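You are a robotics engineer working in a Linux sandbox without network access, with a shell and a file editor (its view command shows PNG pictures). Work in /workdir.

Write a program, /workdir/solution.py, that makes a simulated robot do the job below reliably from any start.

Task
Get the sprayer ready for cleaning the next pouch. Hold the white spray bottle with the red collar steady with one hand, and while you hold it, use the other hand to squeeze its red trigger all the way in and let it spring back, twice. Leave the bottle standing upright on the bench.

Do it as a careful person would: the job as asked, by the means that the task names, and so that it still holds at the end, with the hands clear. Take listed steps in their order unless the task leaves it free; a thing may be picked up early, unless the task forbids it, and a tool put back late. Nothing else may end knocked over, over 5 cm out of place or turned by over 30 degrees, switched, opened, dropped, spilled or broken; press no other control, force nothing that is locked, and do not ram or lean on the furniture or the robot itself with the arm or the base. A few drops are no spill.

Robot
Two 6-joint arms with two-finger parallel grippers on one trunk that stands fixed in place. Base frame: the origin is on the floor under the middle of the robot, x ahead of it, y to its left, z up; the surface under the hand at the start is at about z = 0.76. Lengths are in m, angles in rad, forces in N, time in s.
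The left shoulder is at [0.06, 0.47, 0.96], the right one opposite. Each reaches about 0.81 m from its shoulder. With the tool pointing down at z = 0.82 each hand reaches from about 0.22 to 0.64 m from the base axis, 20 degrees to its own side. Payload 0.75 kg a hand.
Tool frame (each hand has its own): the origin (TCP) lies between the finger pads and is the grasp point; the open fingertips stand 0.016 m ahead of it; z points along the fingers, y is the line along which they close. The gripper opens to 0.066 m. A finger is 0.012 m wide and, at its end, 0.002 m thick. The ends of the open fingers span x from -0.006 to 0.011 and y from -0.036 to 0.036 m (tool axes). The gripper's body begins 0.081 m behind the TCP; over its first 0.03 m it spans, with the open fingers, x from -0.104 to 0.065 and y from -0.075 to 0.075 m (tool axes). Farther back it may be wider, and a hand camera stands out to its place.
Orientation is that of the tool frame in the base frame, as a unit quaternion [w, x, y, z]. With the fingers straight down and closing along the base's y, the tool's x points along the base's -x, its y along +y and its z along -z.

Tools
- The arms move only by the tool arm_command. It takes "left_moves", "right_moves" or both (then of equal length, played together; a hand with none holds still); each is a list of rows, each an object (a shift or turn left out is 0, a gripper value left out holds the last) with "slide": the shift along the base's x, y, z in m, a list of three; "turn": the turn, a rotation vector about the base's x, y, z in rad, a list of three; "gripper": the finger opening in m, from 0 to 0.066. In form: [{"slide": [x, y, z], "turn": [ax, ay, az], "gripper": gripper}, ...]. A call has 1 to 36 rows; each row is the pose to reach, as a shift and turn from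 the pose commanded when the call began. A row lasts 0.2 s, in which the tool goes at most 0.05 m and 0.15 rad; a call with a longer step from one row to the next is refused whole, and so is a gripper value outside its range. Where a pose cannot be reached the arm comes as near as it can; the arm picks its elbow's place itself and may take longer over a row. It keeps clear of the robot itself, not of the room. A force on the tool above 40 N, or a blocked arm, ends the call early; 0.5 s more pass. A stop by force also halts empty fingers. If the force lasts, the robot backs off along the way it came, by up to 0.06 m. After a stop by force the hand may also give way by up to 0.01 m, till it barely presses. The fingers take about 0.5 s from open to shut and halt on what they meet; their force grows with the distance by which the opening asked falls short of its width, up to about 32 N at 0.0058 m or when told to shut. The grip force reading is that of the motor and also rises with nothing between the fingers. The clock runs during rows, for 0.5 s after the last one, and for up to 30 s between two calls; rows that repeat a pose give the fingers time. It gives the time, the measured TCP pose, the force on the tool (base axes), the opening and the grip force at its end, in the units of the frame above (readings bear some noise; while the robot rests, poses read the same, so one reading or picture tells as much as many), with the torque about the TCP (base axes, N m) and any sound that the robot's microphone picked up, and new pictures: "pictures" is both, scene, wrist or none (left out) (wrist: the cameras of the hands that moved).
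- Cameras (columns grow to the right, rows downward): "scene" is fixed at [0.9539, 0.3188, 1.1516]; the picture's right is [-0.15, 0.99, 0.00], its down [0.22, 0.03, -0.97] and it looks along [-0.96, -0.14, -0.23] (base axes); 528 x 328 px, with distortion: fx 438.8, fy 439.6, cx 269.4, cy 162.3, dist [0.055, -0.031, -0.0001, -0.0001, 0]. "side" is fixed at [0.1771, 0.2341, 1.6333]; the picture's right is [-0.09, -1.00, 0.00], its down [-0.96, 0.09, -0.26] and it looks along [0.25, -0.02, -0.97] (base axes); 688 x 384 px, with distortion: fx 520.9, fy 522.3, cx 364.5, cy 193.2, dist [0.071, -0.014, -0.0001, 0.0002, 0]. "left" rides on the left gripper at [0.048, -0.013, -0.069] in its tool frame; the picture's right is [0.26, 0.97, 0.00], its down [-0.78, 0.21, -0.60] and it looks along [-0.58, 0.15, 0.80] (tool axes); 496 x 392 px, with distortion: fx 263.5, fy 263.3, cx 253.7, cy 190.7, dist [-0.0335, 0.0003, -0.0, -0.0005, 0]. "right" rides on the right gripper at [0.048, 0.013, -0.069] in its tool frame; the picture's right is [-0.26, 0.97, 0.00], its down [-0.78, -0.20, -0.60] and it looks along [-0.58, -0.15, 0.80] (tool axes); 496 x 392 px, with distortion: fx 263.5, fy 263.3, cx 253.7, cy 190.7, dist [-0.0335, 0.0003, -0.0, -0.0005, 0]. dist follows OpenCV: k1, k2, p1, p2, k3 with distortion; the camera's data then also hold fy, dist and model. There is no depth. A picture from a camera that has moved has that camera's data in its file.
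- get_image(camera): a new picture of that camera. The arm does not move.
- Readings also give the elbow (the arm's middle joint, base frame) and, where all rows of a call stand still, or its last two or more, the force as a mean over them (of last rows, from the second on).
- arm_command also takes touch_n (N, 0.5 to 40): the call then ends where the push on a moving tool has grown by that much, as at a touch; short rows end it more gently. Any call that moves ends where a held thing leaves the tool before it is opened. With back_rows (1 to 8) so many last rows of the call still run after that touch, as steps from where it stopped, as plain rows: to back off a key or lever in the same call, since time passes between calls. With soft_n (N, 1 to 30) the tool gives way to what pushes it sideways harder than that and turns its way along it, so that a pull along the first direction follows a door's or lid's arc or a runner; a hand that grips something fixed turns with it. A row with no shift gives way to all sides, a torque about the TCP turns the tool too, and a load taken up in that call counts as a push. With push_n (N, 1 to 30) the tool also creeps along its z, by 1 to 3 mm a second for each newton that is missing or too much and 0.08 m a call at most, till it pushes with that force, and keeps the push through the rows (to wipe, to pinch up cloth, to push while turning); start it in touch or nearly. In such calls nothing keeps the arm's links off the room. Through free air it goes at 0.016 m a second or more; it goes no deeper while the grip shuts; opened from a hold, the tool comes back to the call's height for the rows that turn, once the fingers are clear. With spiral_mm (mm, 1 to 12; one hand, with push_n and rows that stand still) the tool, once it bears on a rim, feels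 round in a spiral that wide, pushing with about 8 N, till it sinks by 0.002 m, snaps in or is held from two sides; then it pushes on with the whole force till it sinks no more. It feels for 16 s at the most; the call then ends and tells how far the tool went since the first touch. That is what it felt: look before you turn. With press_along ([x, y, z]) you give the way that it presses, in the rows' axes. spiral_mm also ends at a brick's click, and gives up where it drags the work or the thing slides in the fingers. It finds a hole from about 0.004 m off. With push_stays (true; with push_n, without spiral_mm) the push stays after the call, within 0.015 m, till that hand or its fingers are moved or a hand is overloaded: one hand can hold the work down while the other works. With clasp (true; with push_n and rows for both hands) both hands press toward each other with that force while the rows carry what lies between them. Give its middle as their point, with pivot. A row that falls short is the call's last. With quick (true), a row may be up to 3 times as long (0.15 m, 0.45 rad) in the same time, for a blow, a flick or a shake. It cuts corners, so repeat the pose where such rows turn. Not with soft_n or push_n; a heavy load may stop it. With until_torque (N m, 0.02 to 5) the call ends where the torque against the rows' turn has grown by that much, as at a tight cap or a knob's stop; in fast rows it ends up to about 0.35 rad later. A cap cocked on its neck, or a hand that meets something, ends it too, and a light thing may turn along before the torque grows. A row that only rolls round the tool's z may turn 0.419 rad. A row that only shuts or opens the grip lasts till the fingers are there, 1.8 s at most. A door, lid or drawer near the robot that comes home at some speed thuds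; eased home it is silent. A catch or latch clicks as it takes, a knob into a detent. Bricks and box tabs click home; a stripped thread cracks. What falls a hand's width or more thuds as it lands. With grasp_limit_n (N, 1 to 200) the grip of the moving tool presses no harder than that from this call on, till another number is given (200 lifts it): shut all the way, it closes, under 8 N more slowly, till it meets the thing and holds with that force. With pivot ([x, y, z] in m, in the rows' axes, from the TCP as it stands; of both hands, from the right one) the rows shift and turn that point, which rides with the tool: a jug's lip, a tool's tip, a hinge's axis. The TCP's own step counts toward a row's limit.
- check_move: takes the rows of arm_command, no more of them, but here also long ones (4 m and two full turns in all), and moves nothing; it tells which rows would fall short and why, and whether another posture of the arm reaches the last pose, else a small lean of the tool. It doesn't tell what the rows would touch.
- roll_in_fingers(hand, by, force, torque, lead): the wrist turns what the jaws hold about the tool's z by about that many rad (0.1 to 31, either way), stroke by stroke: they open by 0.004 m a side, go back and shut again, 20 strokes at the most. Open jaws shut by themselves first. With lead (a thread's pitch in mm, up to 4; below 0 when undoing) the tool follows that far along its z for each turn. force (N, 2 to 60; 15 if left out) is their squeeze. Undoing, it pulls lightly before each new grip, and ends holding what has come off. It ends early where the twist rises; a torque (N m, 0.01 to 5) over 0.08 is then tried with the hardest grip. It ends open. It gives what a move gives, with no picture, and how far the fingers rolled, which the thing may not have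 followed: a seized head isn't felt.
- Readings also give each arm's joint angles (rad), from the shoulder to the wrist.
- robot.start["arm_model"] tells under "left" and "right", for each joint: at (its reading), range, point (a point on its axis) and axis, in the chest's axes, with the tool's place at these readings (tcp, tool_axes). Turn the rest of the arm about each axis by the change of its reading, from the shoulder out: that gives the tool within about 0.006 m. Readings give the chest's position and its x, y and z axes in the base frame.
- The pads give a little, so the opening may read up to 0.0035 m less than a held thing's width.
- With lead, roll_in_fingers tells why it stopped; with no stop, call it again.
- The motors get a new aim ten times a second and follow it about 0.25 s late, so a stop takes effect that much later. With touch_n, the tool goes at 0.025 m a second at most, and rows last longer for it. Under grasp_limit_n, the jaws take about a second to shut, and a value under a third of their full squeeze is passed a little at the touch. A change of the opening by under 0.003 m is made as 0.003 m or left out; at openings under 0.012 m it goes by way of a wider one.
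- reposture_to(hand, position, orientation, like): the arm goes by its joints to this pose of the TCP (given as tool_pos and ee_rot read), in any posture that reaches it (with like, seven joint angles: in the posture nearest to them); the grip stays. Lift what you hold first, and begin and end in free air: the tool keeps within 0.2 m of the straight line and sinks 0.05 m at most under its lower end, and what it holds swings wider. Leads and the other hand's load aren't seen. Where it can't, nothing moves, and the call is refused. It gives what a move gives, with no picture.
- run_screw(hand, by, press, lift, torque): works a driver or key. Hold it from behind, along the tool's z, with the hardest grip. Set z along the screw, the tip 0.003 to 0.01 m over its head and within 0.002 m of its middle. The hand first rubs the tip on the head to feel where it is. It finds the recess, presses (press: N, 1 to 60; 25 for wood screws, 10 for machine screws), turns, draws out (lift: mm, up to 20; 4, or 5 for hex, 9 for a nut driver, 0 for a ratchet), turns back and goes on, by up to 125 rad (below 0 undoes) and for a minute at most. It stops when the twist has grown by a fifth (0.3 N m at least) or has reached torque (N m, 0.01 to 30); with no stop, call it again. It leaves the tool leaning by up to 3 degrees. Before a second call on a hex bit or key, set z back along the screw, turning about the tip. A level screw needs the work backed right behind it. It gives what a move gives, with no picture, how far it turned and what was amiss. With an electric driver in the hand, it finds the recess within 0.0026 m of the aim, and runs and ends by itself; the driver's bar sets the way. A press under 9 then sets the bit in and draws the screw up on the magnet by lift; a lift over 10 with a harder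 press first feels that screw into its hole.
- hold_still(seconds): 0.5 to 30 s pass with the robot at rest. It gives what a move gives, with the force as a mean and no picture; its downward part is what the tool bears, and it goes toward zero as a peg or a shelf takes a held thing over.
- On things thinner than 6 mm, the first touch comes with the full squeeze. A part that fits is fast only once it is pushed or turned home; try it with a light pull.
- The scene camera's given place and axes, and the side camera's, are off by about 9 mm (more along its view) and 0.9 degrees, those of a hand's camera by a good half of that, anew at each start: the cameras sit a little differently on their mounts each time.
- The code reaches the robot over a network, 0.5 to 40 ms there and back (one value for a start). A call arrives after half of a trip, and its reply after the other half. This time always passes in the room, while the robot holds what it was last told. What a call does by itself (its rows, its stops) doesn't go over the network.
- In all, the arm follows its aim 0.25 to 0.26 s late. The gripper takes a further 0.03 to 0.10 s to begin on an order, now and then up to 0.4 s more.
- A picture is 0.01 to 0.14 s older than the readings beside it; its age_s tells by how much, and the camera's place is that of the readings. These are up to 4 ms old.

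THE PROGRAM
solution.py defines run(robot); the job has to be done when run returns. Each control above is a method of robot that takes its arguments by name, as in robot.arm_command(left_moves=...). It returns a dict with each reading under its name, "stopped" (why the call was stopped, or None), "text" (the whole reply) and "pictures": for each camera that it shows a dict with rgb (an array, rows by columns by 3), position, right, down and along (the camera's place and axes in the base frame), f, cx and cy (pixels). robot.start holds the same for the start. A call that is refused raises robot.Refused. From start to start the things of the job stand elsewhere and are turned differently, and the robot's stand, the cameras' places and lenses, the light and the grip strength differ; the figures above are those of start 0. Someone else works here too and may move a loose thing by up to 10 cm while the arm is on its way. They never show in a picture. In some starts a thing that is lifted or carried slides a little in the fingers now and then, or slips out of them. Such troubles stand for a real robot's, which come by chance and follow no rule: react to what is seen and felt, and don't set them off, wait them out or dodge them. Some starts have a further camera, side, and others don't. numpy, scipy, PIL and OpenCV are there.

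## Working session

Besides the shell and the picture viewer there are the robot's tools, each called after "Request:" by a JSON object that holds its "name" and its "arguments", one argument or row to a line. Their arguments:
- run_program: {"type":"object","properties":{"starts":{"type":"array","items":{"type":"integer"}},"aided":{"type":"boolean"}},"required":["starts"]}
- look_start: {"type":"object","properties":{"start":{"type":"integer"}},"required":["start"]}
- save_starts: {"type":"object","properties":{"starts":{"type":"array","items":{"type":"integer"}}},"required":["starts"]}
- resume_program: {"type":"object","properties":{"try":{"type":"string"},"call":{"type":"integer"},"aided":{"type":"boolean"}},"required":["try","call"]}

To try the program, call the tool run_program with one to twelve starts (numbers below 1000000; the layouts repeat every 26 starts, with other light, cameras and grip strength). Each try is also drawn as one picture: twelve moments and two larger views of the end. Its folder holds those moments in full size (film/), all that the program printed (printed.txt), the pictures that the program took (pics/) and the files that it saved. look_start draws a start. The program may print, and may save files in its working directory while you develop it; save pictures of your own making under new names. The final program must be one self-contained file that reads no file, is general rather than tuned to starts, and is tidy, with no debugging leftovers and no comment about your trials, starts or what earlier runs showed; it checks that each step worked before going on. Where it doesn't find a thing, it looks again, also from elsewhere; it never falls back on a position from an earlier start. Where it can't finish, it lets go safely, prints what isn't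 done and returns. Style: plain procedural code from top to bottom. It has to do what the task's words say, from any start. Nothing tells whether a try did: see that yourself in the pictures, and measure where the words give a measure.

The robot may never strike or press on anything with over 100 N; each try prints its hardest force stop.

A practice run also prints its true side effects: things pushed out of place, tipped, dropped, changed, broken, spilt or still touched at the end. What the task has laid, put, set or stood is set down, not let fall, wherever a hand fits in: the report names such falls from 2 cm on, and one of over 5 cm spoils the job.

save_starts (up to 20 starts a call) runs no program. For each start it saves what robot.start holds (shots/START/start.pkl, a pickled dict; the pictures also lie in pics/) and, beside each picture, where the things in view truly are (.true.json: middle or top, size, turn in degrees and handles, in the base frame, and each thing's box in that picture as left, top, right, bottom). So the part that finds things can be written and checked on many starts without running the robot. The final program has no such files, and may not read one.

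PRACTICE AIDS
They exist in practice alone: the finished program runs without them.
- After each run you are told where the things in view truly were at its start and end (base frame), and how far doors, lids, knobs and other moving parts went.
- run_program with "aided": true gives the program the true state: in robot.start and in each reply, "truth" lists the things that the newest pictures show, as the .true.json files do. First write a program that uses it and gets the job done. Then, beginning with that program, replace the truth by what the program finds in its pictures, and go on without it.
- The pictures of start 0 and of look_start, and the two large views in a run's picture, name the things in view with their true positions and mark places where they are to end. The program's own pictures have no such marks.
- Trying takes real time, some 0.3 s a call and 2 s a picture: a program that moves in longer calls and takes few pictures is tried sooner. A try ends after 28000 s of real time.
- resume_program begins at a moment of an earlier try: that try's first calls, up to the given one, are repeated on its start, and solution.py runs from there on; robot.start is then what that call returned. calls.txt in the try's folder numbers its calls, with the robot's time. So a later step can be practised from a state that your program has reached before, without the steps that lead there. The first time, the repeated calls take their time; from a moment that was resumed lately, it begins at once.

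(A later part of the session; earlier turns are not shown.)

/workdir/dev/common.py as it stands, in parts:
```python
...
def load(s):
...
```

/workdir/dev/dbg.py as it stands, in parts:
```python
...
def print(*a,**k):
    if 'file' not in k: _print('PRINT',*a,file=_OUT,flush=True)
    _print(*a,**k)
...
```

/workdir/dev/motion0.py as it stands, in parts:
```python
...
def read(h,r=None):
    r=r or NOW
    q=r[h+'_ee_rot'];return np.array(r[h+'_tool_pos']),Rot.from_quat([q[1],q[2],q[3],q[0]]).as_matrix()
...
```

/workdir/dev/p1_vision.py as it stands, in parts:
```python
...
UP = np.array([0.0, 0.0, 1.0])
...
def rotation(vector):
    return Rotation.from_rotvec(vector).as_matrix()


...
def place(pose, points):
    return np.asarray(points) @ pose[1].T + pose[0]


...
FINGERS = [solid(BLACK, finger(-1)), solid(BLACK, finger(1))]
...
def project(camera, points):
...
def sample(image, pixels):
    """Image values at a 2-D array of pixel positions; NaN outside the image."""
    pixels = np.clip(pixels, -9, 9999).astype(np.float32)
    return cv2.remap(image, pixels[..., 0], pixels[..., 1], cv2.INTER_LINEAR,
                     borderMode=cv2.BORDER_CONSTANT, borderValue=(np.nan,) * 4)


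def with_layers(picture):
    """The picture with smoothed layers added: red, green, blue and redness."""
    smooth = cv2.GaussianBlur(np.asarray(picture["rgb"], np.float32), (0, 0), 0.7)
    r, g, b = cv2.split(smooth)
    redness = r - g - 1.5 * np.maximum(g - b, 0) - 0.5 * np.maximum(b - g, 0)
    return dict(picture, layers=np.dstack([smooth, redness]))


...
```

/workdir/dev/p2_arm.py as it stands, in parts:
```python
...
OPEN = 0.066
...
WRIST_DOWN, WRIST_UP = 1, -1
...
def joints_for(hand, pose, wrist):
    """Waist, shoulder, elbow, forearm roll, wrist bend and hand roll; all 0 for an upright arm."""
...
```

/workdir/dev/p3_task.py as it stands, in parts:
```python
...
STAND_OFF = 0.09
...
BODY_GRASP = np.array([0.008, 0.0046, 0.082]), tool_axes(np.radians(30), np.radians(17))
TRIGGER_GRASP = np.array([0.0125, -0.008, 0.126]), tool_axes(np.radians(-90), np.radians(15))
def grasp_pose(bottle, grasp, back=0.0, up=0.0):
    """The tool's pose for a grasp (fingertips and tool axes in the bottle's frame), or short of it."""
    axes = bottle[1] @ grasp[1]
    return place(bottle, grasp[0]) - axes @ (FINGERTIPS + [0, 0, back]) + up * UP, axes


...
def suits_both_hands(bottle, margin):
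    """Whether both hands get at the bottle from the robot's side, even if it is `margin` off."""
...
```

```bash
cd /workdir; cat dev/dbg.py dev/mk.sh dev/brief.py; cat runs/012_start15/trace.txt | cut -c1-220 | head -120
```

```text
import pickle
_LOG=[];_OUT=open('trace.txt','w');_ARGS=[]
def say(*a): print(*a,file=_OUT,flush=True)
_print=print
def print(*a,**k):
    if 'file' not in k: _print('PRINT',*a,file=_OUT,flush=True)
    _print(*a,**k)
_call=call
def call(job,control,**a):
    try: r=_call(job,control,**a)
    except Exception as e:
        say('REFUSED',control,e);raise
    _LOG.append((control,dict(r,args=a)))
    hs=[h for h in HANDS if h+'_moves' in a or a.get('hand')==h]
    import inspect
    names=[f.function for f in inspect.stack(0)[1:6]]
    who=[n for n in names if n not in('call','follow','view','hand_view','move','swing','overlook')][:2]
    s=f"{len(_LOG)} {'<'.join(who)} {a.get('camera','')}"
    for h in hs: s+=f" t={r.get('time')} {h} {r[h+'_tool_pos']} F{r[h+'_ft_force']} w={r[h+'_grip_width']} g={r[h+'_grasp_force']} {r['stopped'] or ''}"
    if hs:
      for t in r.get('truth',[]):
        if t['name']=='spray bottle': s+=f" | bottle {t['centre']} {t['yaw']} {t['tilt']}"
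        if t['name']=='spray trigger' and abs(t['now'])>.5: s+=f" | trig {t['now']}"
    for l in r['text'].split('\n'):
        if not l.strip().startswith(('stops so far','taken','time','left_','right_','chest','left joints allow','right joints allow')): s+='\n   >> '+l
    if control!='get_image': say(s)
    return r
_hv=hand_view
_VIEWS=[]
def hand_view(job,hand):
    c=_hv(job,hand);c['n']=len(_LOG);c['hand']=hand;c['tool']=tool_pose(job,hand);c['width']=opening(job,hand);return c
_v=view
def view(job,name):
    c=_v(job,name);c['n']=len(_LOG);c['hand']=name;return c
_bf=best_fit
def best_fit(camera,*a,**k):
    pose,q=_bf(camera,*a,**k)
    _VIEWS.append(({k:v for k,v in camera.items() if k!='layers'},pose,q))
    s=f"   {camera.get('n')} fit {camera.get('hand','fixed')} q={q:.2f} collar {np.round(place(pose,COLLAR),4).tolist()} yaw {np.degrees(heading(pose)):.1f} tilt {np.degrees(np.arccos(min(1,pose[1][2,2]))):.1f}"
    if 'tool' in camera: s+=f" tips {np.round((place(camera['tool'],FINGERTIPS)-pose[0])@pose[1]*1000,1).tolist()}"
    say(s);return pose,q
_at=attempt
def attempt(job,step,*a):
    ok=_at(job,step,*a)
    if not ok: print('TROUBLE',len(_LOG),step.__name__,job['troubles'][-1][:150])
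    return ok
_ta=trigger_angle
def trigger_angle(*a):
    r=_ta(*a);say('   trigger seen',r);return r
_cp=carry_plan
def carry_plan(*a):
    r=_cp(*a);say('   PLAN',a[0],r and (np.round(r[0][1][:,2],2).tolist(),np.round(r[1]*r[3],3).tolist(),round(np.degrees(r[2]*r[3]))));return r
_run=run
def run(robot):
    try: _run(robot)
    finally: pickle.dump((_LOG,_VIEWS),open('log.pkl','wb'))
#!/bin/bash
cd /workdir; if [ "$1" = final ]; then cat dev/p1_vision.py dev/p2_arm.py dev/p3_task.py > solution.py; else cat dev/p1_vision.py dev/p2_arm.py dev/p3_task.py dev/dbg.py > solution.py; fi
python -m pyflakes solution.py 2>/dev/null; python -c "import ast;ast.parse(open('/workdir/solution.py').read())"
import sys,pickle,numpy as np,re
for d in sys.argv[1:]:
    L,V=pickle.load(open(d+'/log.pkl','rb'));T=open(d+'/trace.txt').read()
    tr=[(i+1,t) for i,(c,r) in enumerate(L) for t in r.get('truth',[]) if t['name']=='spray bottle']
    jumps=[(b[0],np.round(np.subtract(b[1]['centre'],a[1]['centre']),3).tolist()) for a,b in zip(tr,tr[1:]) if np.linalg.norm(np.subtract(a[1]['centre'],b[1]['centre']))>.006 and max(a[1]['centre'][2],b[1]['centre'][2])<.826]
    best={}
    for c,p,q in [v for v in V if 'tool' in v[0]]: best[c.get('n')]=max(q,best.get(c.get('n'),0))
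    print(d.split('/')[-1],'calls',len(L),'minq %.2f'%min(best.values()),'maxtilt',max([t['tilt'] for _,t in tr] or [None]),'jumps',jumps,'trig',re.findall(r'trigger seen (\S+)',T),'clicks',T.count('click'),
      'w',re.findall(r'grip<(?:squeeze|hold) .*?w=(0.0[45]\d*|0.06[0-4]\d*) g=(\S+)',T),'appr',[T.count('approach<'+k+' ') for k in('carry','hold','hold_and_pump')])
    for l in T.split('\n'):
        if 'PLAN' in l or 'PRINT' in l or 'REFUSED' in l or ('>>' in l and 'click' not in l and 'stops so far' not in l): print('     ',l.strip()[:190])
1 park<locate  t=1.7 left [0.1906, 0.2918, 1.0458] F[6.7, -8.1, 6.8] w=0.066 g=0.0  | bottle [0.347, 0.232, 0.823] 161.0 0
2 park<locate  t=3.5 right [0.1911, -0.2911, 1.0466] F[7.0, 9.0, 8.0] w=0.066 g=0.1  | bottle [0.347, 0.232, 0.823] 161.0 0
   3 fit side q=0.90 collar [0.3434, 0.2221, 0.8848] yaw 161.0 tilt 0.1
4 look_from_above<present  t=4.6 left [0.2416, 0.3099, 1.0462] F[-8.0, 5.6, -6.0] w=0.066 g=0.1  | bottle [0.347, 0.232, 0.823] 161.0 0
   5 fit left q=0.97 collar [0.3523, 0.2272, 0.8863] yaw 159.3 tilt 1.8 tips [129.8, -40.7, 268.3]
   5 fit left q=0.97 collar [0.3523, 0.2272, 0.8863] yaw 159.3 tilt 1.8 tips [129.8, -40.7, 268.3]
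   PLAN left ([-0.0, 0.0, -1.0], [0.0, -0.02, 0.0], -135)
6 carry<present  t=7.3 left [0.3525, 0.2276, 0.9938] F[-11.2, 9.3, -5.8] w=0.066 g=0.0  | bottle [0.347, 0.232, 0.823] 161.0 0
   7 fit left q=0.90 collar [0.3516, 0.2295, 0.8811] yaw 158.7 tilt 1.7 tips [-0.8, 0.5, 218.6]
8 approach<carry  t=9.4 left [0.3519, 0.2274, 0.9612] F[0.7, -1.3, 7.0] w=0.066 g=0.2  | bottle [0.347, 0.232, 0.823] 161.0 0
   9 fit left q=0.88 collar [0.3498, 0.2301, 0.8815] yaw 158.4 tilt 1.8 tips [-1.4, 1.0, 185.6]
10 approach<carry  t=11.1 left [0.3501, 0.2297, 0.9419] F[1.2, -1.7, 7.4] w=0.066 g=0.1  | bottle [0.347, 0.232, 0.823] 161.0 0
   11 fit left q=0.93 collar [0.3493, 0.2302, 0.8812] yaw 158.3 tilt 1.7 tips [1.3, -0.4, 166.6]
12 approach<carry  t=12.6 left [0.3497, 0.2299, 0.9345] F[2.4, 0.3, 6.7] w=0.066 g=0.0  | bottle [0.347, 0.232, 0.823] 161.0 0
   13 fit left q=0.94 collar [0.3488, 0.2303, 0.8813] yaw 158.4 tilt 1.8 tips [1.4, -0.4, 159.1]
14 grip<carry  t=14.7 left [0.3489, 0.2306, 0.9326] F[-6.2, 5.5, 0.9] w=0.0168 g=32.9  | bottle [0.347, 0.233, 0.823] 161.0 0
15 carry<present  t=16.0 left [0.3493, 0.2293, 0.9462] F[2.3, -1.1, -11.7] w=0.0168 g=33.0  | bottle [0.347, 0.232, 0.836] 161.0 0
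   16 fit left q=0.90 collar [0.3487, 0.2301, 0.8952] yaw 158.5 tilt 1.6 tips [1.8, 0.2, 157.0]
17 carry<present  t=18.8 left [0.3469, 0.2203, 0.9516] F[-1.7, 2.9, -10.4] w=0.0168 g=33.2  | bottle [0.348, 0.223, 0.842] 116.0 1
   18 fit left q=0.90 collar [0.348, 0.222, 0.9006] yaw 113.2 tilt 2.0 tips [1.8, 0.2, 157.0]
19 carry<present  t=21.6 left [0.3475, 0.2144, 0.944] F[-7.3, 8.8, -3.0] w=0.0168 g=32.8  | bottle [0.349, 0.218, 0.835] 71.0 1
   20 fit left q=0.90 collar [0.3498, 0.2167, 0.893] yaw 68.4 tilt 1.4 tips [1.8, 0.2, 157.0]
21 carry<present  t=24.1 left [0.3447, 0.2096, 0.945] F[-3.4, 3.2, -1.8] w=0.0168 g=33.2  | bottle [0.346, 0.21, 0.836] 26.0 1
   22 fit left q=0.90 collar [0.3478, 0.2101, 0.8941] yaw 23.5 tilt 1.0 tips [1.8, 0.2, 156.9]
23 set_down<carry  t=25.5 left [0.3452, 0.2089, 0.9414] F[0.9, -0.5, 3.4] w=0.0168 g=33.0  | bottle [0.348, 0.209, 0.832] 26.0 2
24 set_down<carry  t=26.6 left [0.3444, 0.2096, 0.9375] F[0.1, 0.6, 4.4] w=0.0168 g=32.7  | bottle [0.347, 0.209, 0.828] 26.0 2
25 set_down<carry  t=27.7 left [0.3446, 0.2094, 0.9331] F[1.1, -0.3, 5.9] w=0.0168 g=33.0  | bottle [0.347, 0.209, 0.824] 26.0 2
26 set_down<carry  t=28.8 left [0.3455, 0.208, 0.9325] F[4.8, -4.1, 15.7] w=0.0168 g=33.0  | bottle [0.348, 0.208, 0.823] 26.0 1
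27 set_down<carry  t=29.6 left [0.3453, 0.208, 0.9326] F[-4.1, 3.4, 0.2] w=0.0168 g=33.0  | bottle [0.348, 0.209, 0.823] 26.0 1
28 grip<withdraw  t=31.5 left [0.3443, 0.2092, 0.9326] F[-4.2, 3.5, -0.4] w=0.0659 g=0.0  | bottle [0.348, 0.207, 0.823] 26.0 0
29 withdraw<carry  t=33.4 left [0.343, 0.2093, 0.9756] F[1.6, 0.0, -9.3] w=0.0659 g=0.0  | bottle [0.348, 0.207, 0.823] 26.0 0
30 withdraw<carry  t=34.9 left [0.3055, 0.2432, 1.0088] F[10.4, -11.3, 1.5] w=0.0659 g=0.1  | bottle [0.348, 0.207, 0.823] 26.0 0
31 park<withdraw  t=37.1 left [0.1913, 0.2906, 1.0467] F[7.6, -9.3, 4.0] w=0.0659 g=0.0  | bottle [0.348, 0.207, 0.823] 26.0 0
   32 fit side q=0.81 collar [0.3451, 0.1982, 0.8826] yaw 25.8 tilt 0.5
33 face_bottle<hold  t=39.9 right [0.2933, 0.1186, 0.9992] F[-4.0, -17.1, 2.9] w=0.066 g=0.0  | bottle [0.348, 0.207, 0.823] 26.0 0
34 face_bottle<hold  t=41.8 right [0.2924, 0.1228, 0.8996] F[1.2, 4.6, 5.1] w=0.066 g=0.1  | bottle [0.348, 0.207, 0.823] 26.0 0
   35 fit right q=0.07 collar [0.3379, 0.1935, 0.8824] yaw 25.2 tilt 0.4 tips [-59.2, -37.4, 130.7]
   35 fit right q=0.83 collar [0.316, 0.2234, 0.8801] yaw 33.5 tilt 2.5 tips [-62.0, -65.9, 131.4]
PRINT TROUBLE 35 hold_and_pump the bottle stands badly for two hands
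36 withdraw<attempt  t=44.2 right [0.2719, 0.092, 0.909] F[5.6, 17.0, -7.6] w=0.066 g=0.0  | bottle [0.348, 0.207, 0.823] 26.0 0
37 withdraw<attempt  t=46.1 right [0.2551, 0.0438, 1.0117] F[4.9, 16.0, -6.3] w=0.066 g=0.1  | bottle [0.348, 0.207, 0.823] 26.0 0
38 park<withdraw  t=48.9 right [0.1897, -0.2895, 1.0469] F[5.8, 10.8, 5.6] w=0.066 g=0.0  | bottle [0.348, 0.207, 0.823] 26.0 0
   39 fit side q=0.81 collar [0.3453, 0.1984, 0.8821] yaw 25.8 tilt 0.5
40 look_from_above<present  t=50.0 left [0.2462, 0.2902, 1.0457] F[-8.1, 7.0, -5.0] w=0.0659 g=0.1  | bottle [0.348, 0.207, 0.823] 26.0 0
   41 fit left q=0.91 collar [0.3541, 0.2012, 0.8843] yaw 23.3 tilt 1.5 tips [-60.2, 125.4, 268.6]
   41 fit left q=0.92 collar [0.3541, 0.2012, 0.8843] yaw 23.3 tilt 1.5 tips [-60.3, 125.4, 268.6]
42 park<locate  t=51.5 left [0.192, 0.2903, 1.0467] F[6.7, -8.7, 4.2] w=0.0659 g=0.0  | bottle [0.348, 0.207, 0.823] 26.0 0
   43 fit side q=0.81 collar [0.3453, 0.1984, 0.882] yaw 25.8 tilt 0.6
44 face_bottle<hold  t=54.3 right [0.2933, 0.1193, 0.9996] F[-4.3, -15.4, 2.2] w=0.066 g=0.1  | bottle [0.348, 0.207, 0.823] 26.0 0
45 face_bottle<hold  t=56.3 right [0.2929, 0.1222, 0.8948] F[0.4, -2.0, 5.9] w=0.066 g=0.1  | bottle [0.348, 0.207, 0.823] 26.0 0
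   46 fit right q=0.06 collar [0.3372, 0.1919, 0.8809] yaw 24.1 tilt 0.6 tips [-56.8, -38.3, 127.4]
   46 fit right q=0.82 collar [0.3163, 0.2242, 0.8796] yaw 32.8 tilt 2.7 tips [-61.7, -67.9, 126.5]
PRINT TROUBLE 46 hold_and_pump the bottle stands badly for two hands
47 withdraw<attempt  t=58.6 right [0.2723, 0.0918, 0.9091] F[4.9, 17.9, -8.8] w=0.066 g=0.0  | bottle [0.348, 0.207, 0.823] 26.0 0
48 withdraw<attempt  t=60.6 right [0.2522, 0.0438, 1.0103] F[4.1, 16.8, -5.6] w=0.066 g=0.1  | bottle [0.348, 0.207, 0.823] 26.0 0
49 park<withdraw  t=63.3 right [0.1898, -0.2892, 1.0469] F[5.3, 10.3, 5.2] w=0.066 g=0.1  | bottle [0.348, 0.207, 0.823] 26.0 0
   50 fit side q=0.82 collar [0.3454, 0.1985, 0.8818] yaw 25.7 tilt 0.5
51 look_from_above<present  t=64.5 left [0.2468, 0.2901, 1.0455] F[-7.0, 6.3, -5.5] w=0.0659 g=0.0  | bottle [0.348, 0.207, 0.823] 26.0 0
   52 fit left q=0.90 collar [0.3544, 0.2006, 0.8849] yaw 23.2 tilt 1.6 tips [-59.9, 125.3, 268.0]
   52 fit left q=0.91 collar [0.3544, 0.2006, 0.8849] yaw 23.1 tilt 1.6 tips [-60.2, 125.2, 268.0]
53 park<locate  t=66.0 left [0.1919, 0.2903, 1.0464] F[7.8, -8.7, 3.9] w=0.0659 g=0.1  | bottle [0.348, 0.207, 0.823] 26.0 0
   54 fit side q=0.81 collar [0.3453, 0.1983, 0.8824] yaw 26.1 tilt 0.5
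55 face_bottle<hold  t=68.8 right [0.2938, 0.1184, 0.9997] F[-5.2, -17.2, 2.1] w=0.066 g=0.1  | bottle [0.348, 0.207, 0.823] 26.0 0
56 face_bottle<hold  t=70.7 right [0.2936, 0.1223, 0.8959] F[1.6, 1.8, 5.7] w=0.066 g=0.0  | bottle [0.348, 0.207, 0.823] 26.0 0
   57 fit right q=0.06 collar [0.338, 0.1932, 0.8814] yaw 24.7 tilt 0.3 tips [-57.9, -38.6, 127.9]
   57 fit right q=0.82 collar [0.3161, 0.224, 0.8799] yaw 32.8 tilt 2.7 tips [-60.8, -68.1, 127.6]
PRINT TROUBLE 57 hold_and_pump the bottle stands badly for two hands
58 withdraw<attempt  t=73.1 right [0.273, 0.0913, 0.9095] F[5.4, 16.1, -7.9] w=0.066 g=0.0  | bottle [0.348, 0.207, 0.823] 26.0 0
59 withdraw<attempt  t=75.0 right [0.2552, 0.0441, 1.0099] F[4.8, 15.6, -5.2] w=0.066 g=0.0  | bottle [0.348, 0.207, 0.823] 26.0 0
60 park<withdraw  t=77.8 right [0.1895, -0.2891, 1.0464] F[6.0, 10.9, 5.5] w=0.066 g=0.1  | bottle [0.348, 0.207, 0.823] 26.0 0
   61 fit side q=0.81 collar [0.3455, 0.1986, 0.8816] yaw 25.7 tilt 0.5
62 look_from_above<present  t=78.9 left [0.2465, 0.2902, 1.0457] F[-7.3, 6.6, -5.2] w=0.0659 g=0.1  | bottle [0.348, 0.207, 0.823] 26.0 0
   63 fit left q=0.88 collar [0.3539, 0.2007, 0.8854] yaw 23.2 tilt 1.6 tips [-59.8, 125.1, 267.8]
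   63 fit left q=0.89 collar [0.3539, 0.2007, 0.8854] yaw 23.0 tilt 1.6 tips [-60.3, 124.8, 267.8]
   PLAN left ([0.0, 0.0, -1.0], [0.0, -0.02, 0.0], 1)
64 carry<present  t=83.6 left [0.3575, 0.2009, 0.9929] F[-12.0, 10.2, -4.2] w=0.0659 g=0.1  | bottle [0.348, 0.207, 0.823] 26.0 0
   65 fit left q=0.86 collar [0.3532, 0.2055, 0.881] yaw 22.8 tilt 2.5 tips [2.4, -7.7, 217.7]
66 approach<carry  t=85.7 left [0.357, 0.2082, 0.9609] F[12.6, -12.7, 0.6] w=0.0659 g=0.0  | bottle [0.348, 0.207, 0.823] 26.0 0
   67 fit left q=0.85 collar [0.3509, 0.2061, 0.8814] yaw 22.6 tilt 2.6 tips [5.8, -1.8, 185.1]
68 approach<carry  t=87.6 left [0.3532, 0.2083, 0.9412] F[2.5, -0.2, 6.7] w=0.0659 g=0.1  | bottle [0.348, 0.207, 0.823] 26.0 0
   69 fit left q=0.86 collar [0.3501, 0.2058, 0.8814] yaw 22.5 tilt 2.4 tips [2.2, 0.2, 165.6]
70 approach<carry  t=89.1 left [0.3521, 0.2068, 0.935] F[2.0, -1.2, 7.3] w=0.0659 g=0.1  | bottle [0.348, 0.207, 0.823] 26.0 0
   71 fit left q=0.89 collar [0.3499, 0.2057, 0.8814] yaw 22.4 tilt 2.5 tips [0.6, -0.9, 159.4]
72 grip<carry  t=91.3 left [0.3516, 0.2062, 0.9344] F[0.8, -0.5, 8.4] w=0.0169 g=33.2  | bottle [0.348, 0.207, 0.823] 26.0 0
73 carry<present  t=92.6 left [0.3519, 0.2078, 0.9465] F[0.3, -1.5, -11.7] w=0.0169 g=32.8  | bottle [0.349, 0.21, 0.835] 26.0 1
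   74 fit left q=0.86 collar [0.3506, 0.2072, 0.8938] yaw 22.9 tilt 2.5 tips [-0.4, -0.2, 158.7]
75 carry<present  t=94.1 left [0.3539, 0.1891, 0.9479] F[-10.5, 11.8, -6.6] w=0.0169 g=33.2  | bottle [0.352, 0.191, 0.836] 27.0 1
   76 fit left q=0.86 collar [0.3531, 0.188, 0.8951] yaw 23.9 tilt 2.8 tips [-0.4, -0.2, 158.7]
77 set_down<carry  t=95.5 left [0.3534, 0.1887, 0.9433] F[1.8, -0.7, 4.4] w=0.0169 g=33.2  | bottle [0.351, 0.19, 0.832] 28.0 1
78 set_down<carry  t=96.6 left [0.3532, 0.1889, 0.9384] F[1.6, -0.3, 4.5] w=0.0169 g=33.2  | bottle [0.351, 0.19, 0.827] 28.0 1
79 set_down<carry  t=97.7 left [0.3538, 0.1885, 0.9344] F[5.6, -3.0, 11.1] w=0.0169 g=32.8  | bottle [0.352, 0.189, 0.823] 28.0 1
80 set_down<carry  t=98.8 left [0.355, 0.1881, 0.9345] F[6.3, -2.8, 18.1] w=0.0169 g=32.9  | bottle [0.352, 0.189, 0.823] 27.0 0
81 set_down<carry  t=99.6 left [0.3549, 0.1882, 0.9346] F[-2.4, 3.5, 1.2] w=0.0169 g=32.6  | bottle [0.352, 0.189, 0.823] 27.0 0
82 grip<withdraw  t=101.5 left [0.3532, 0.1879, 0.9344] F[-2.6, 3.3, 2.6] w=0.066 g=0.1  | bottle [0.352, 0.189, 0.823] 27.0 0
83 withdraw<carry  t=103.4 left [0.352, 0.1879, 0.9759] F[0.7, -0.8, -9.4] w=0.066 g=0.0  | bottle [0.352, 0.189, 0.823] 27.0 0
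84 withdraw<carry  t=104.9 left [0.3143, 0.2222, 1.0105] F[10.7, -11.2, 1.5] w=0.066 g=0.2  | bottle [0.352, 0.189, 0.823] 27.0 0
85 park<withdraw  t=106.5 left [0.1917, 0.2904, 1.0461] F[7.8, -8.6, 3.5] w=0.066 g=0.0  | bottle [0.352, 0.189, 0.823] 27.0 0
   86 fit side q=0.83 collar [0.3493, 0.1797, 0.883] yaw 28.1 tilt 0.5
87 face_bottle<hold  t=109.3 right [0.3004, 0.0982, 1.0001] F[-4.3, -16.1, 2.0] w=0.066 g=0.0  | bottle [0.352, 0.189, 0.823] 27.0 0
88 face_bottle<hold  t=111.2 right [0.2995, 0.1025, 0.8975] F[0.3, -2.4, 6.6] w=0.066 g=0.1  | bottle [0.352, 0.189, 0.823] 27.0 0
   89 fit right q=0.06 collar [0.3438, 0.1761, 0.8799] yaw 28.3 tilt 0.1 tips [-61.7, -36.8, 131.1]
   89 fit right q=0.79 collar [0.3208, 0.206, 0.8783] yaw 33.9 tilt 2.8 tips [-62.3, -68.8, 130.6]
PRINT TROUBLE 89 hold_and_pump the bottle stands badly for two hands
90 withdraw<attempt  t=113.8 right [0.2795, 0.0702, 0.9078] F[6.1, 15.6, -8.9] w=0.066 g=0.1  | bottle [0.352, 0.189, 0.823] 27.0 0
91 withdraw<attempt  t=115.7 right [0.2613, 0.0246, 1.0105] F[6.4, 15.4, -4.9] w=0.066 g=0.0  | bottle [0.352, 0.189, 0.823] 27.0 0
92 park<withdraw  t=118.4 right [0.1898, -0.2892, 1.0466] F[7.2, 9.1, 5.2] w=0.066 g=0.0  | bottle [0.352, 0.189, 0.823] 27.0 0
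   93 fit side q=0.84 collar [0.3491, 0.1796, 0.8835] yaw 28.1 tilt 0.4
94 look_from_above<present  t=119.6 left [0.2528, 0.2735, 1.0459] F[-8.2, 5.8, -5.4] w=0.066 g=0.0  | bottle [0.352, 0.189, 0.823] 27.0 0
   95 fit left q=0.94 collar [0.3576, 0.1811, 0.8848] yaw 24.4 tilt 1.6 tips [-53.3, 128.0, 268.5]
   95 fit left q=0.94 collar [0.3576, 0.1811, 0.8848] yaw 24.5 tilt 1.6 tips [-53.3, 128.0, 268.5]
96 park<locate  t=121.4 left [0.1923, 0.2899, 1.0468] F[7.2, -8.3, 5.0] w=0.066 g=0.0  | bottle [0.352, 0.189, 0.823] 27.0 0
   97 fit side q=0.84 collar [0.3491, 0.1796, 0.8834] yaw 28.1 tilt 0.5
98 face_bottle<hold  t=124.2 right [0.3001, 0.0982, 0.9995] F[-4.7, -16.6, 2.3] w=0.066 g=0.0  | bottle [0.352, 0.189, 0.823] 27.0 0
99 face_bottle<hold  t=126.1 right [0.301, 0.1023, 0.8981] F[1.9, 3.5, 5.8] w=0.066 g=0.0  | bottle [0.352, 0.189, 0.823] 27.0 0
   100 fit right q=0.05 collar [0.3418, 0.173, 0.8796] yaw 27.2 tilt 0.2 tips [-56.4, -37.0, 132.1]
   100 fit right q=0.75 collar [0.3206, 0.206, 0.8781] yaw 33.8 tilt 2.8 tips [-60.8, -70.0, 131.6]
PRINT TROUBLE 100 hold_and_pump the bottle stands badly for two hands
101 withdraw<attempt  t=128.6 right [0.2803, 0.0697, 0.9091] F[7.1, 16.1, -8.3] w=0.066 g=0.2  | bottle [0.352, 0.189, 0.823] 27.0 0
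102 withdraw<attempt  t=130.6 right [0.2611, 0.0237, 1.0088] F[6.0, 14.5, -5.4] w=0.066 g=0.1  | bottle [0.352, 0.189, 0.823] 27.0 0
103 park<withdraw  t=133.3 right [0.1895, -0.2891, 1.046] F[6.8, 9.3, 4.1] w=0.066 g=0.2  | bottle [0.352, 0.189, 0.823] 27.0 0
```

```bash
cd /workdir; cat > /tmp/q.py <<'E'
import numpy as np
exec(open('dev/p1_vision.py').read()+open('dev/p2_arm.py').read()+open('dev/p3_task.py').read())
np.set_printoptions(precision=2,suppress=True)
for p,h in (([0.316,0.2234,0.758],33.5),([0.3208,0.206,0.756],33.9),([0.348,0.207,0.76],26)):
    b=np.array(p),rotation(np.radians(h)*UP)
    print(p,h)
    for hand,g in (("right",BODY_GRASP),("left",TRIGGER_GRASP)):
        for back in (STAND_OFF,0):
            print('  ',hand,back,joints_for(hand,grasp_pose(b,g,back),WRIST_UP))
for m in (0,0.02,0.03,0.035,0.045):
  print('margin',m)
  for x in np.arange(0.56,0.23,-0.02):
    print('%.2f'%x,''.join(str(sum(suits_both_hands((np.array([x,y,.76]),rotation(np.radians(d)*UP)),m) for d in (24,32,40))).replace('0','.') for y in np.arange(0.36,-0.3,-0.02)))
E
OPENBLAS_NUM_THREADS=1 python /tmp/q.py; python - <<'E'
import json,glob
for s in range(26):
    f=glob.glob(f'/workdir/shots/{s}/pics/*side*.true.json') or glob.glob(f'/workdir/shots/{s}/pics/*scene*.true.json')
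    d=json.load(open(f[0]))
    th=d if isinstance(d,list) else d.get('things',d)
    print(s,[(t['name'],t.get('centre') or t.get('middle'),t.get('yaw')) for t in th if t['name']=='spray bottle'])
E
```

```text
[0.316, 0.2234, 0.758] 33.5
   right 0.09 [ 1.28  0.93  1.42  0.36 -0.5  -0.26]
   right 0 [ 1.26  1.23  0.89  0.53 -0.28 -0.47]
   left 0.09 [-0.01  0.17  2.78  1.03 -1.21 -0.17]
   left 0 [-0.44  0.42  2.56  0.58 -1.17 -0.09]
[0.3208, 0.206, 0.756] 33.9
   right 0.09 [ 1.26  0.9   1.49  0.27 -0.54 -0.19]
   right 0 [ 1.23  1.18  1.    0.36 -0.33 -0.31]
   left 0.09 [-0.17  0.19  2.77  0.85 -1.19 -0.14]
   left 0 [-0.52  0.44  2.52  0.49 -1.15 -0.09]
[0.348, 0.207, 0.76] 26
   right 0.09 [ 1.28  0.93  1.4   0.6  -0.53 -0.44]
   right 0 [ 1.24  1.22  0.89  0.82 -0.34 -0.72]
   left 0.09 [ 0.    0.27  2.56  1.21 -1.19 -0.3 ]
   left 0 [-0.35  0.47  2.38  0.85 -1.1  -0.23]
margin 0
0.56 .............13333333332.........
0.54 ............1333333333322........
0.52 ...........123333333333321.......
0.50 ...........2333333333333311......
0.48 ..........13333333333333331......
0.46 .........1333333333333333321.....
0.44 .........23333333333333333321....
0.42 ........233333333333333333331....
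0.40 ........2333333333333333333311...
0.38 .......13333333333333333333331...
0.36 .......122333333333333333333221..
0.34 .......111223333333333333322222..
0.32 ......1111113333333333333211111..
0.30 ...........11333333333332111..1..
0.28 .............233333333331........
0.26 ..............3333333332.........
0.24 ..............133333333..........
margin 0.02
0.56 .................................
0.54 .......................2.........
0.52 .....................3321........
0.50 ...................3333311.......
0.48 ..................33333331.......
0.46 ................33333333321......
0.44 ..............3333333333332......
0.42 .............333333333333331.....
0.40 ...........333333333333333311....
0.38 .........23333333333333333331....
0.36 ........1122333333333333332221...
0.34 ........1111233333333333321111...
0.32 ...........11333333333332111.....
0.30 .............133333333321........
0.28 ..............2333333331.........
0.26 ...............33333332..........
0.24 ...............1333333...........
margin 0.03
0.56 .................................
0.54 .................................
0.52 .....................331.........
0.50 ...................333331........
0.48 ..................33333321.......
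0.46 ................3333333332.......
0.44 ..............3333333333331......
0.42 .............333333333333311.....
0.40 ...........33333333333333331.....
0.38 .........12333333333333333321....
0.36 ........111233333333333333211....
0.34 ..........1123333333333331111....
0.32 ............12333333333311.......
0.30 ..............3333333331.........
0.28 ..............133333331..........
0.26 ...............2333333...........
0.24 ...............1333331...........
margin 0.035
0.56 .................................
0.54 .................................
0.52 .....................331.........
0.50 ...................333321........
0.48 ..................33333311.......
0.46 ................3333333331.......
0.44 ..............3333333333321......
0.42 .............333333333333311.....
0.40 ...........33333333333333331.....
0.38 .........1233333333333333321.....
0.36 .........11233333333333332211....
0.34 ...........113333333333321111....
0.32 .............133333333321........
0.30 ..............1333333331.........
0.28 ...............33333331..........
0.26 ...............1333332...........
0.24 ...............1333331...........
margin 0.045
0.56 .................................
0.54 .................................
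0.52 .....................32..........
0.50 ...................33331.........
0.48 ..................3333331........
0.46 ................333333332........
0.44 ..............333333333331.......
0.42 .............33333333333321......
0.40 ...........33333333333333311.....
0.38 .........1123333333333333321.....
0.36 .........1112333333333333211.....
0.34 ............123333333333111......
0.32 .............123333333321........
0.30 ..............133333331..........
0.28 ...............13333321..........
0.26 ................33333............
0.24 ................13332............
0 [('spray bottle', [0.418, 0.201, 0.823], -141.0)]
1 [('spray bottle', [0.4, -0.1, 0.823], -145.0)]
2 [('spray bottle', [0.346, 0.247, 0.823], -54.0)]
3 [('spray bottle', [0.415, 0.211, 0.823], -92.0)]
4 [('spray bottle', [0.391, 0.006, 0.823], 31.0)]
5 [('spray bottle', [0.35, 0.138, 0.823], -47.0)]
6 [('spray bottle', [0.43, 0.198, 0.823], -154.0)]
7 [('spray bottle', [0.364, 0.172, 0.823], -176.0)]
8 [('spray bottle', [0.345, 0.056, 0.823], 81.0)]
9 [('spray bottle', [0.357, 0.0, 0.823], 72.0)]
10 [('spray bottle', [0.379, 0.127, 0.823], -1.0)]
11 [('spray bottle', [0.337, 0.101, 0.823], 168.0)]
12 [('spray bottle', [0.38, -0.058, 0.823], 40.0)]
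13 [('spray bottle', [0.384, 0.222, 0.823], 170.0)]
14 [('spray bottle', [0.369, 0.012, 0.823], -46.0)]
15 [('spray bottle', [0.347, 0.232, 0.823], 161.0)]
16 [('spray bottle', [0.304, 0.132, 0.823], -54.0)]
17 [('spray bottle', [0.313, 0.222, 0.823], -101.0)]
18 [('spray bottle', [0.356, 0.207, 0.823], 130.0)]
19 [('spray bottle', [0.363, -0.073, 0.823], 22.0)]
20 [('spray bottle', [0.287, 0.213, 0.823], 67.0)]
21 [('spray bottle', [0.362, 0.071, 0.823], -152.0)]
22 [('spray bottle', [0.5, 0.049, 0.823], -33.0)]
23 [('spray bottle', [0.293, 0.211, 0.823], -134.0)]
24 [('spray bottle', [0.297, 0.087, 0.823], -179.0)]
25 [('spray bottle', [0.346, 0.083, 0.823], -48.0)]
```

```bash
cd /workdir; python - <<'E'
import pickle,glob,cv2,numpy as np
S=pickle.load(open('shots/0/start.pkl','rb'))
for j in S['arm_model']['left']['joints'] if 'joints' in S['arm_model']['left'] else S['arm_model']['left'].items(): print(j)
ims=[]
for s in (0,1,2,3,6,13,15,17,20,22,23,24):
    S=pickle.load(open(f'shots/{s}/start.pkl','rb'));im=np.array(S['pictures']['side']['rgb'])[...,::-1].copy()
    cv2.putText(im,str(s),(5,25),0,1,(0,255,255),2);ims.append(im)
cv2.imwrite('/tmp/a.png',np.vstack([np.hstack(ims[i:i+3]) for i in range(0,12,3)]))
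E
cat shots/0/pics/*side*.true.json | head -c 2500
```

```text
('at', [0.2693, -0.10472, 0.0, 1.68093, -0.00157, 1.57673, 0.26686])
('range', [[-3.05433, 3.05433], [-1.81514, 1.22173], [0.0, 0.0], [0.03491, 3.10669], [-3.05433, 3.05433], [-1.8326, 2.19911], [-3.05433, 3.05433]])
('point', [[0.06, 0.47, -0.048], [0.06, 0.47, 0.0], [0.06, 0.47, 0.0], [0.0868, 0.4626, 0.3046], [0.2796, 0.4094, 0.3035], [0.376, 0.3828, 0.303], [0.3749, 0.3832, 0.1982]])
('axis', [[0.0, 0.0, -1.0], [0.2661, 0.964, 0.0], [0.0, 0.0, 0.0], [0.2661, 0.964, 0.0], [-0.9639, 0.2661, 0.0054], [0.2661, 0.964, 0.0016], [0.0104, -0.0045, 0.9999]])
('slides', [False, False, False, False, False, False, False])
('tcp', [0.374, 0.3837, 0.1032])
('tool_axes', [[-1.0, 0.0016, 0.0096], [0.0017, 1.0, 0.0045], [-0.0096, 0.0045, -0.9999]])
{"time_s": 0.0, "things": [{"name": "spray bottle", "centre": [0.418, 0.201, 0.823], "size": [0.067, 0.067, 0.126], "yaw": -141.0, "tilt": 0, "foot_top_z": [0.76, 0.886], "box": [350, 156, 389, 205]}, {"name": "spray trigger", "centre": [0.389, 0.178, 0.895], "moves": "turns", "axis": [0.63, -0.78, 0.0], "pivot": [0.391, 0.179, 0.918], "now": -0.0, "shut_open": [0.0, 20.0], "box": [383, 178, 392, 188]}, {"name": "spray head", "centre": [0.406, 0.192, 0.912], "size": [0.074, 0.032, 0.051], "yaw": -141.0, "tilt": 0, "foot_top_z": [0.886, 0.937], "box": [357, 142, 399, 184]}, {"name": "tape roll on its spool", "centre": [0.524, 0.419, 0.842], "size": [0.069, 0.069, 0.045], "yaw": 94.0, "tilt": 90, "foot_top_z": [0.807, 0.876], "box": [215, 101, 245, 138]}, {"name": "teal plastic cup", "centre": [0.508, 0.362, 0.831], "size": [0.064, 0.062, 0.046], "yaw": -90.0, "tilt": 0, "foot_top_z": [0.808, 0.854], "box": [245, 108, 285, 150]}, {"name": "wooden toggle", "centre": [0.421, 0.357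, 0.762], "size": [0.028, 0.019, 0.004], "yaw": -152.0, "tilt": 0, "foot_top_z": [0.76, 0.764], "box": [274, 187, 286, 201]}, {"name": "tape dispenser", "centre": [0.53, 0.392, 0.805], "size": [0.108, 0.182, 0.091], "yaw": -90.0, "tilt": 0, "foot_top_z": [0.76, 0.851], "box": [214, 82, 290, 187]}, {"name": "tailor's chalk", "centre": [0.457, 0.5, 0.763], "size": [0.034, 0.012, 0.006], "yaw": -10.0, "tilt": 0, "foot_top_z": [0.76, 0.766], "box": [191, 171, 200, 191]}, {"name": "deep teal pouch", "centre": [0.648, 0.332, 0.87], "corners": [[0.756, 0.389, 0.867], [0.637, 0.45, 0.858], [0.545, 0.273, 0.893], [0.654, 0.216, 0.872]], "top_z": 0.92, "box": [202, -8, 349, 103]}, {"name": "small toothbrush for seams", "centre": [0.489, 0.51, 0.764], "size": [0.138, 0.012, 0.009], "yaw": -16.0, "tilt": 0, "foot_top_z": [0.76, 0.769]}, {"name": "navy wiping rag", "centre": [0.555, 0.513, 0.763], "corners": [[0.607, 0.567, 0.761], [0.499, 0.544, 0.761], [0.489, 0.476, 0.761], [0.601, 0.45, 0.761]], "top_z": 0.77, "own_corners": [[0.484, 0.532, 0.763], [0.489, 0.476, 0.761], [0.601, 0.45, 0.761], [0.607, 0.567, 0.761]], "lies_open": 1.0, "box": [193, 118, 216, 169]}, {"name": "gas lighter", "centre": [0.49, 0.585, 0.766], "size": [0.081, 0.023, 0.012], "yaw": -111.0, "tilt": 0, "foot_top_z": [0.76, 0.772]}, {"name": "slim red pouch", "centre": [0.657, 0.207, 0.818], "corners": [[0.762, 0.175, 0.822], [0.641, 0.319, 0.822], [0.551, 0.243, 0.811], [0.671, 0.098, 0.811]], "top_z": 0.837, "box": [320,
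```

View /tmp/a.png

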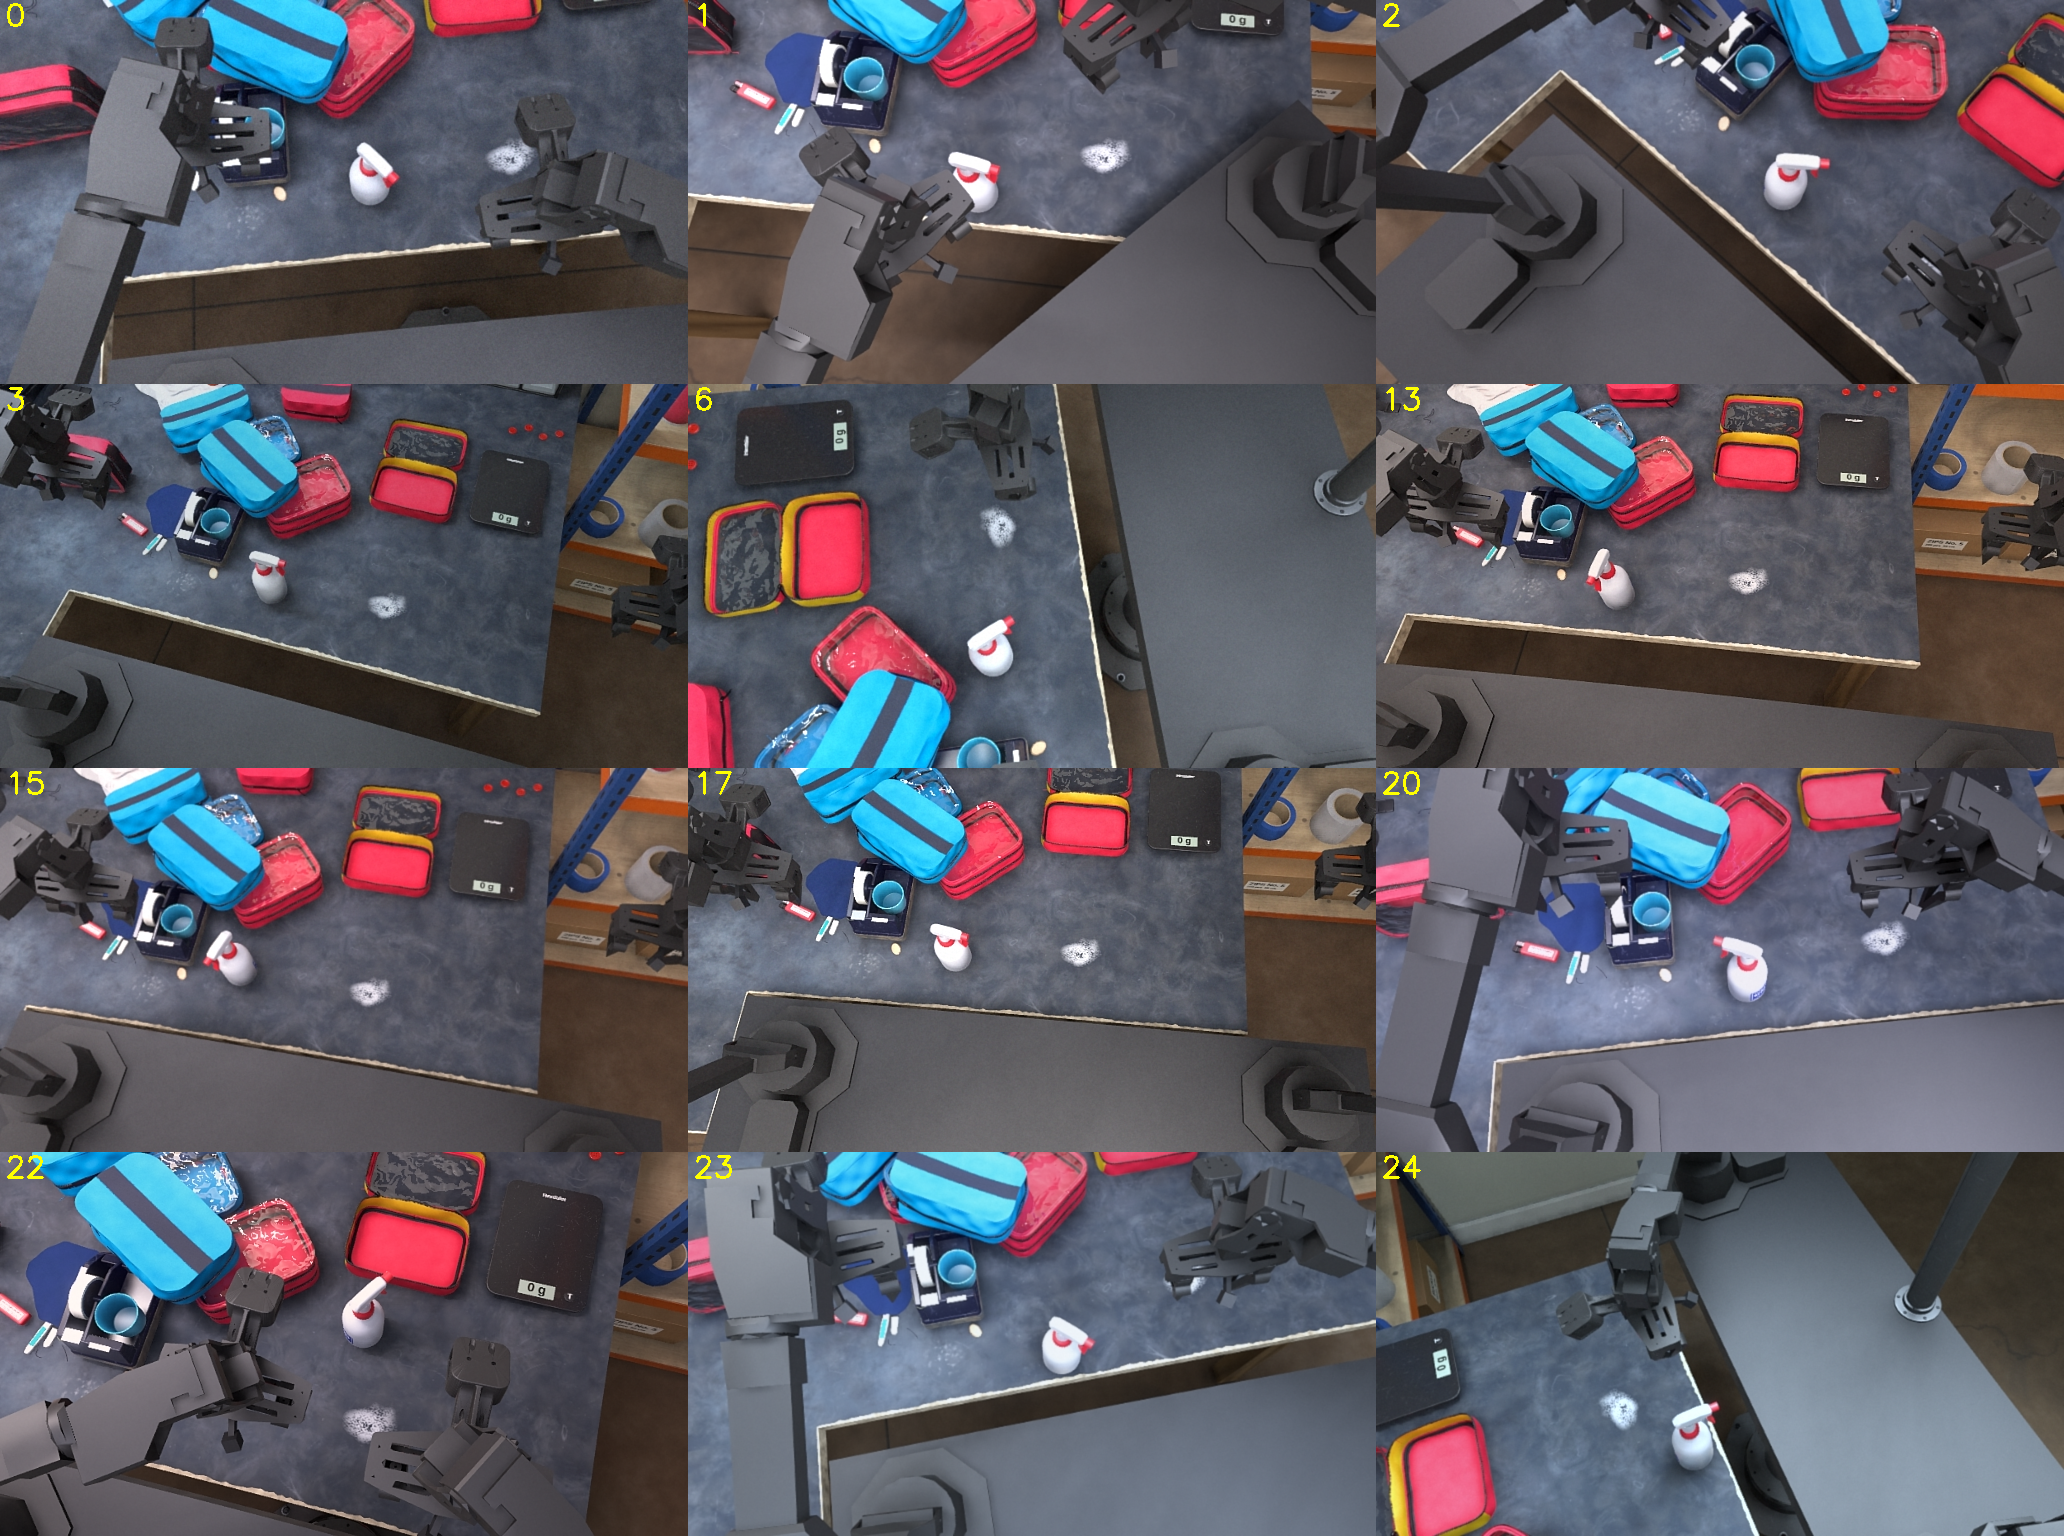

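```bash
cd /workdir; cat dev/t10.py | head -30; cat > dev/t12.py <<'E'
import numpy as np,pickle,glob,cv2
exec(open('dev/p1_vision.py').read()+open('dev/p2_arm.py').read()+open('dev/p3_task.py').read())
def relayer(c):
    c=with_layers(c);tool=c['tool']
    covered=np.zeros(c["layers"].shape[:2],np.uint8)
    for _,corners,_ in FINGERS:
        shut=np.sign(corners)*[0,(OPEN-c['width'])/2,0]
        cv2.fillConvexPoly(covered,cv2.convexHull(project(c,place(tool,corners-shut)).round().astype(np.int32)),1)
    c["layers"][cv2.dilate(covered,np.ones((5,5)))>0]=np.nan
    return c
out={}
for d in sorted(glob.glob('runs/01[012]_start*')):
    L,V=pickle.load(open(d+'/log.pkl','rb'))
    vs=[v for v in V if 'tool' in v[0] and v[0]['tool'][0][2]>1.03]
    if not vs: continue
    n=vs[0][0]['n'];c,p,q=max([v for v in vs if v[0]['n']==n],key=lambda v:v[2])
    out[int(d.split('start')[1])]=c,p
pickle.dump(out,open('dev/above.pkl','wb'))
ims=[]
for s in sorted(out):
    c,p=out[s];c=relayer(c)
    g=np.arange(0.2,-0.2,-0.00125);pts=p[0]+np.stack(np.meshgrid(g,g,[0],indexing='ij'),-1)[:,:,0]
    im=np.nan_to_num(sample(c['layers'],project(c,pts))[...,:3]).astype(np.uint8)[...,::-1].copy()
    cv2.putText(im,str(s),(5,25),0,1,(0,255,255),2);ims.append(im)
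while len(ims)%6: ims.append(ims[0]*0)
cv2.imwrite('/tmp/a.png',np.vstack([np.hstack(ims[i:i+6]) for i in range(0,len(ims),6)]))
E
OPENBLAS_NUM_THREADS=1 python dev/t12.py
```

```text
exec(open('p1_vision.py').read()+open('p2_arm.py').read())
import pickle,sys
from common import load
def relayer(c):
    c=with_layers(c);covered=np.zeros(c['layers'].shape[:2],np.uint8)
    if 'tool' in c:
      for _,corners,_ in FINGERS:
        shut=np.sign(corners)*[0,(OPEN-c['width'])/2,0]
        cv2.fillConvexPoly(covered,cv2.convexHull(project(c,place(c['tool'],corners-shut)).round().astype(np.int32)),1)
    c['layers'][cv2.dilate(covered,np.ones((5,5)))>0]=np.nan;return c
def scores(camera,pose):
    out=[]
    for a in range(-4,27,2):
        model=[solid(RED,1000*((c-TRIGGER_PIVOT)@rotation([0,np.radians(a),0]).T+TRIGGER_PIVOT)) for _,c,_ in TRIGGER]
        _,px,n,i,o,parts=outline(model,camera,pose,.001)
        off,w,v=nearest_edges(camera,px,n,i,o,4)
        out.append((w*np.exp(-.5*(off/2)**2)).sum()/max(v.sum(),20))
    return np.array(out)
if __name__=='__main__':
  for r in('006_start4','009_start0'):
    L,V=pickle.load(open(f'../runs/{r}/log.pkl','rb'))
    for c,p,q in V:
        if c.get('hand')=='left' and 'tool' in c and np.linalg.norm(c['tool'][0]-place(p,COLLAR))<.025:
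            t=[t['now'] for t in L[c['n']-1][1]['truth'] if t['name']=='spray trigger'];s=scores(relayer(c),p)
            print(r,c['n'],t,-4+2*s.argmax(),(s*100).round().astype(int))
  # false matches: paint out the bottle
  res=[]
  for s in range(0,26):
    d,th,al=load(s);t=th['spray bottle'];b=np.r_[t['centre'][:2],.76],rotation(np.radians(t['yaw'])*UP)
    for n in('side','scene'):
```

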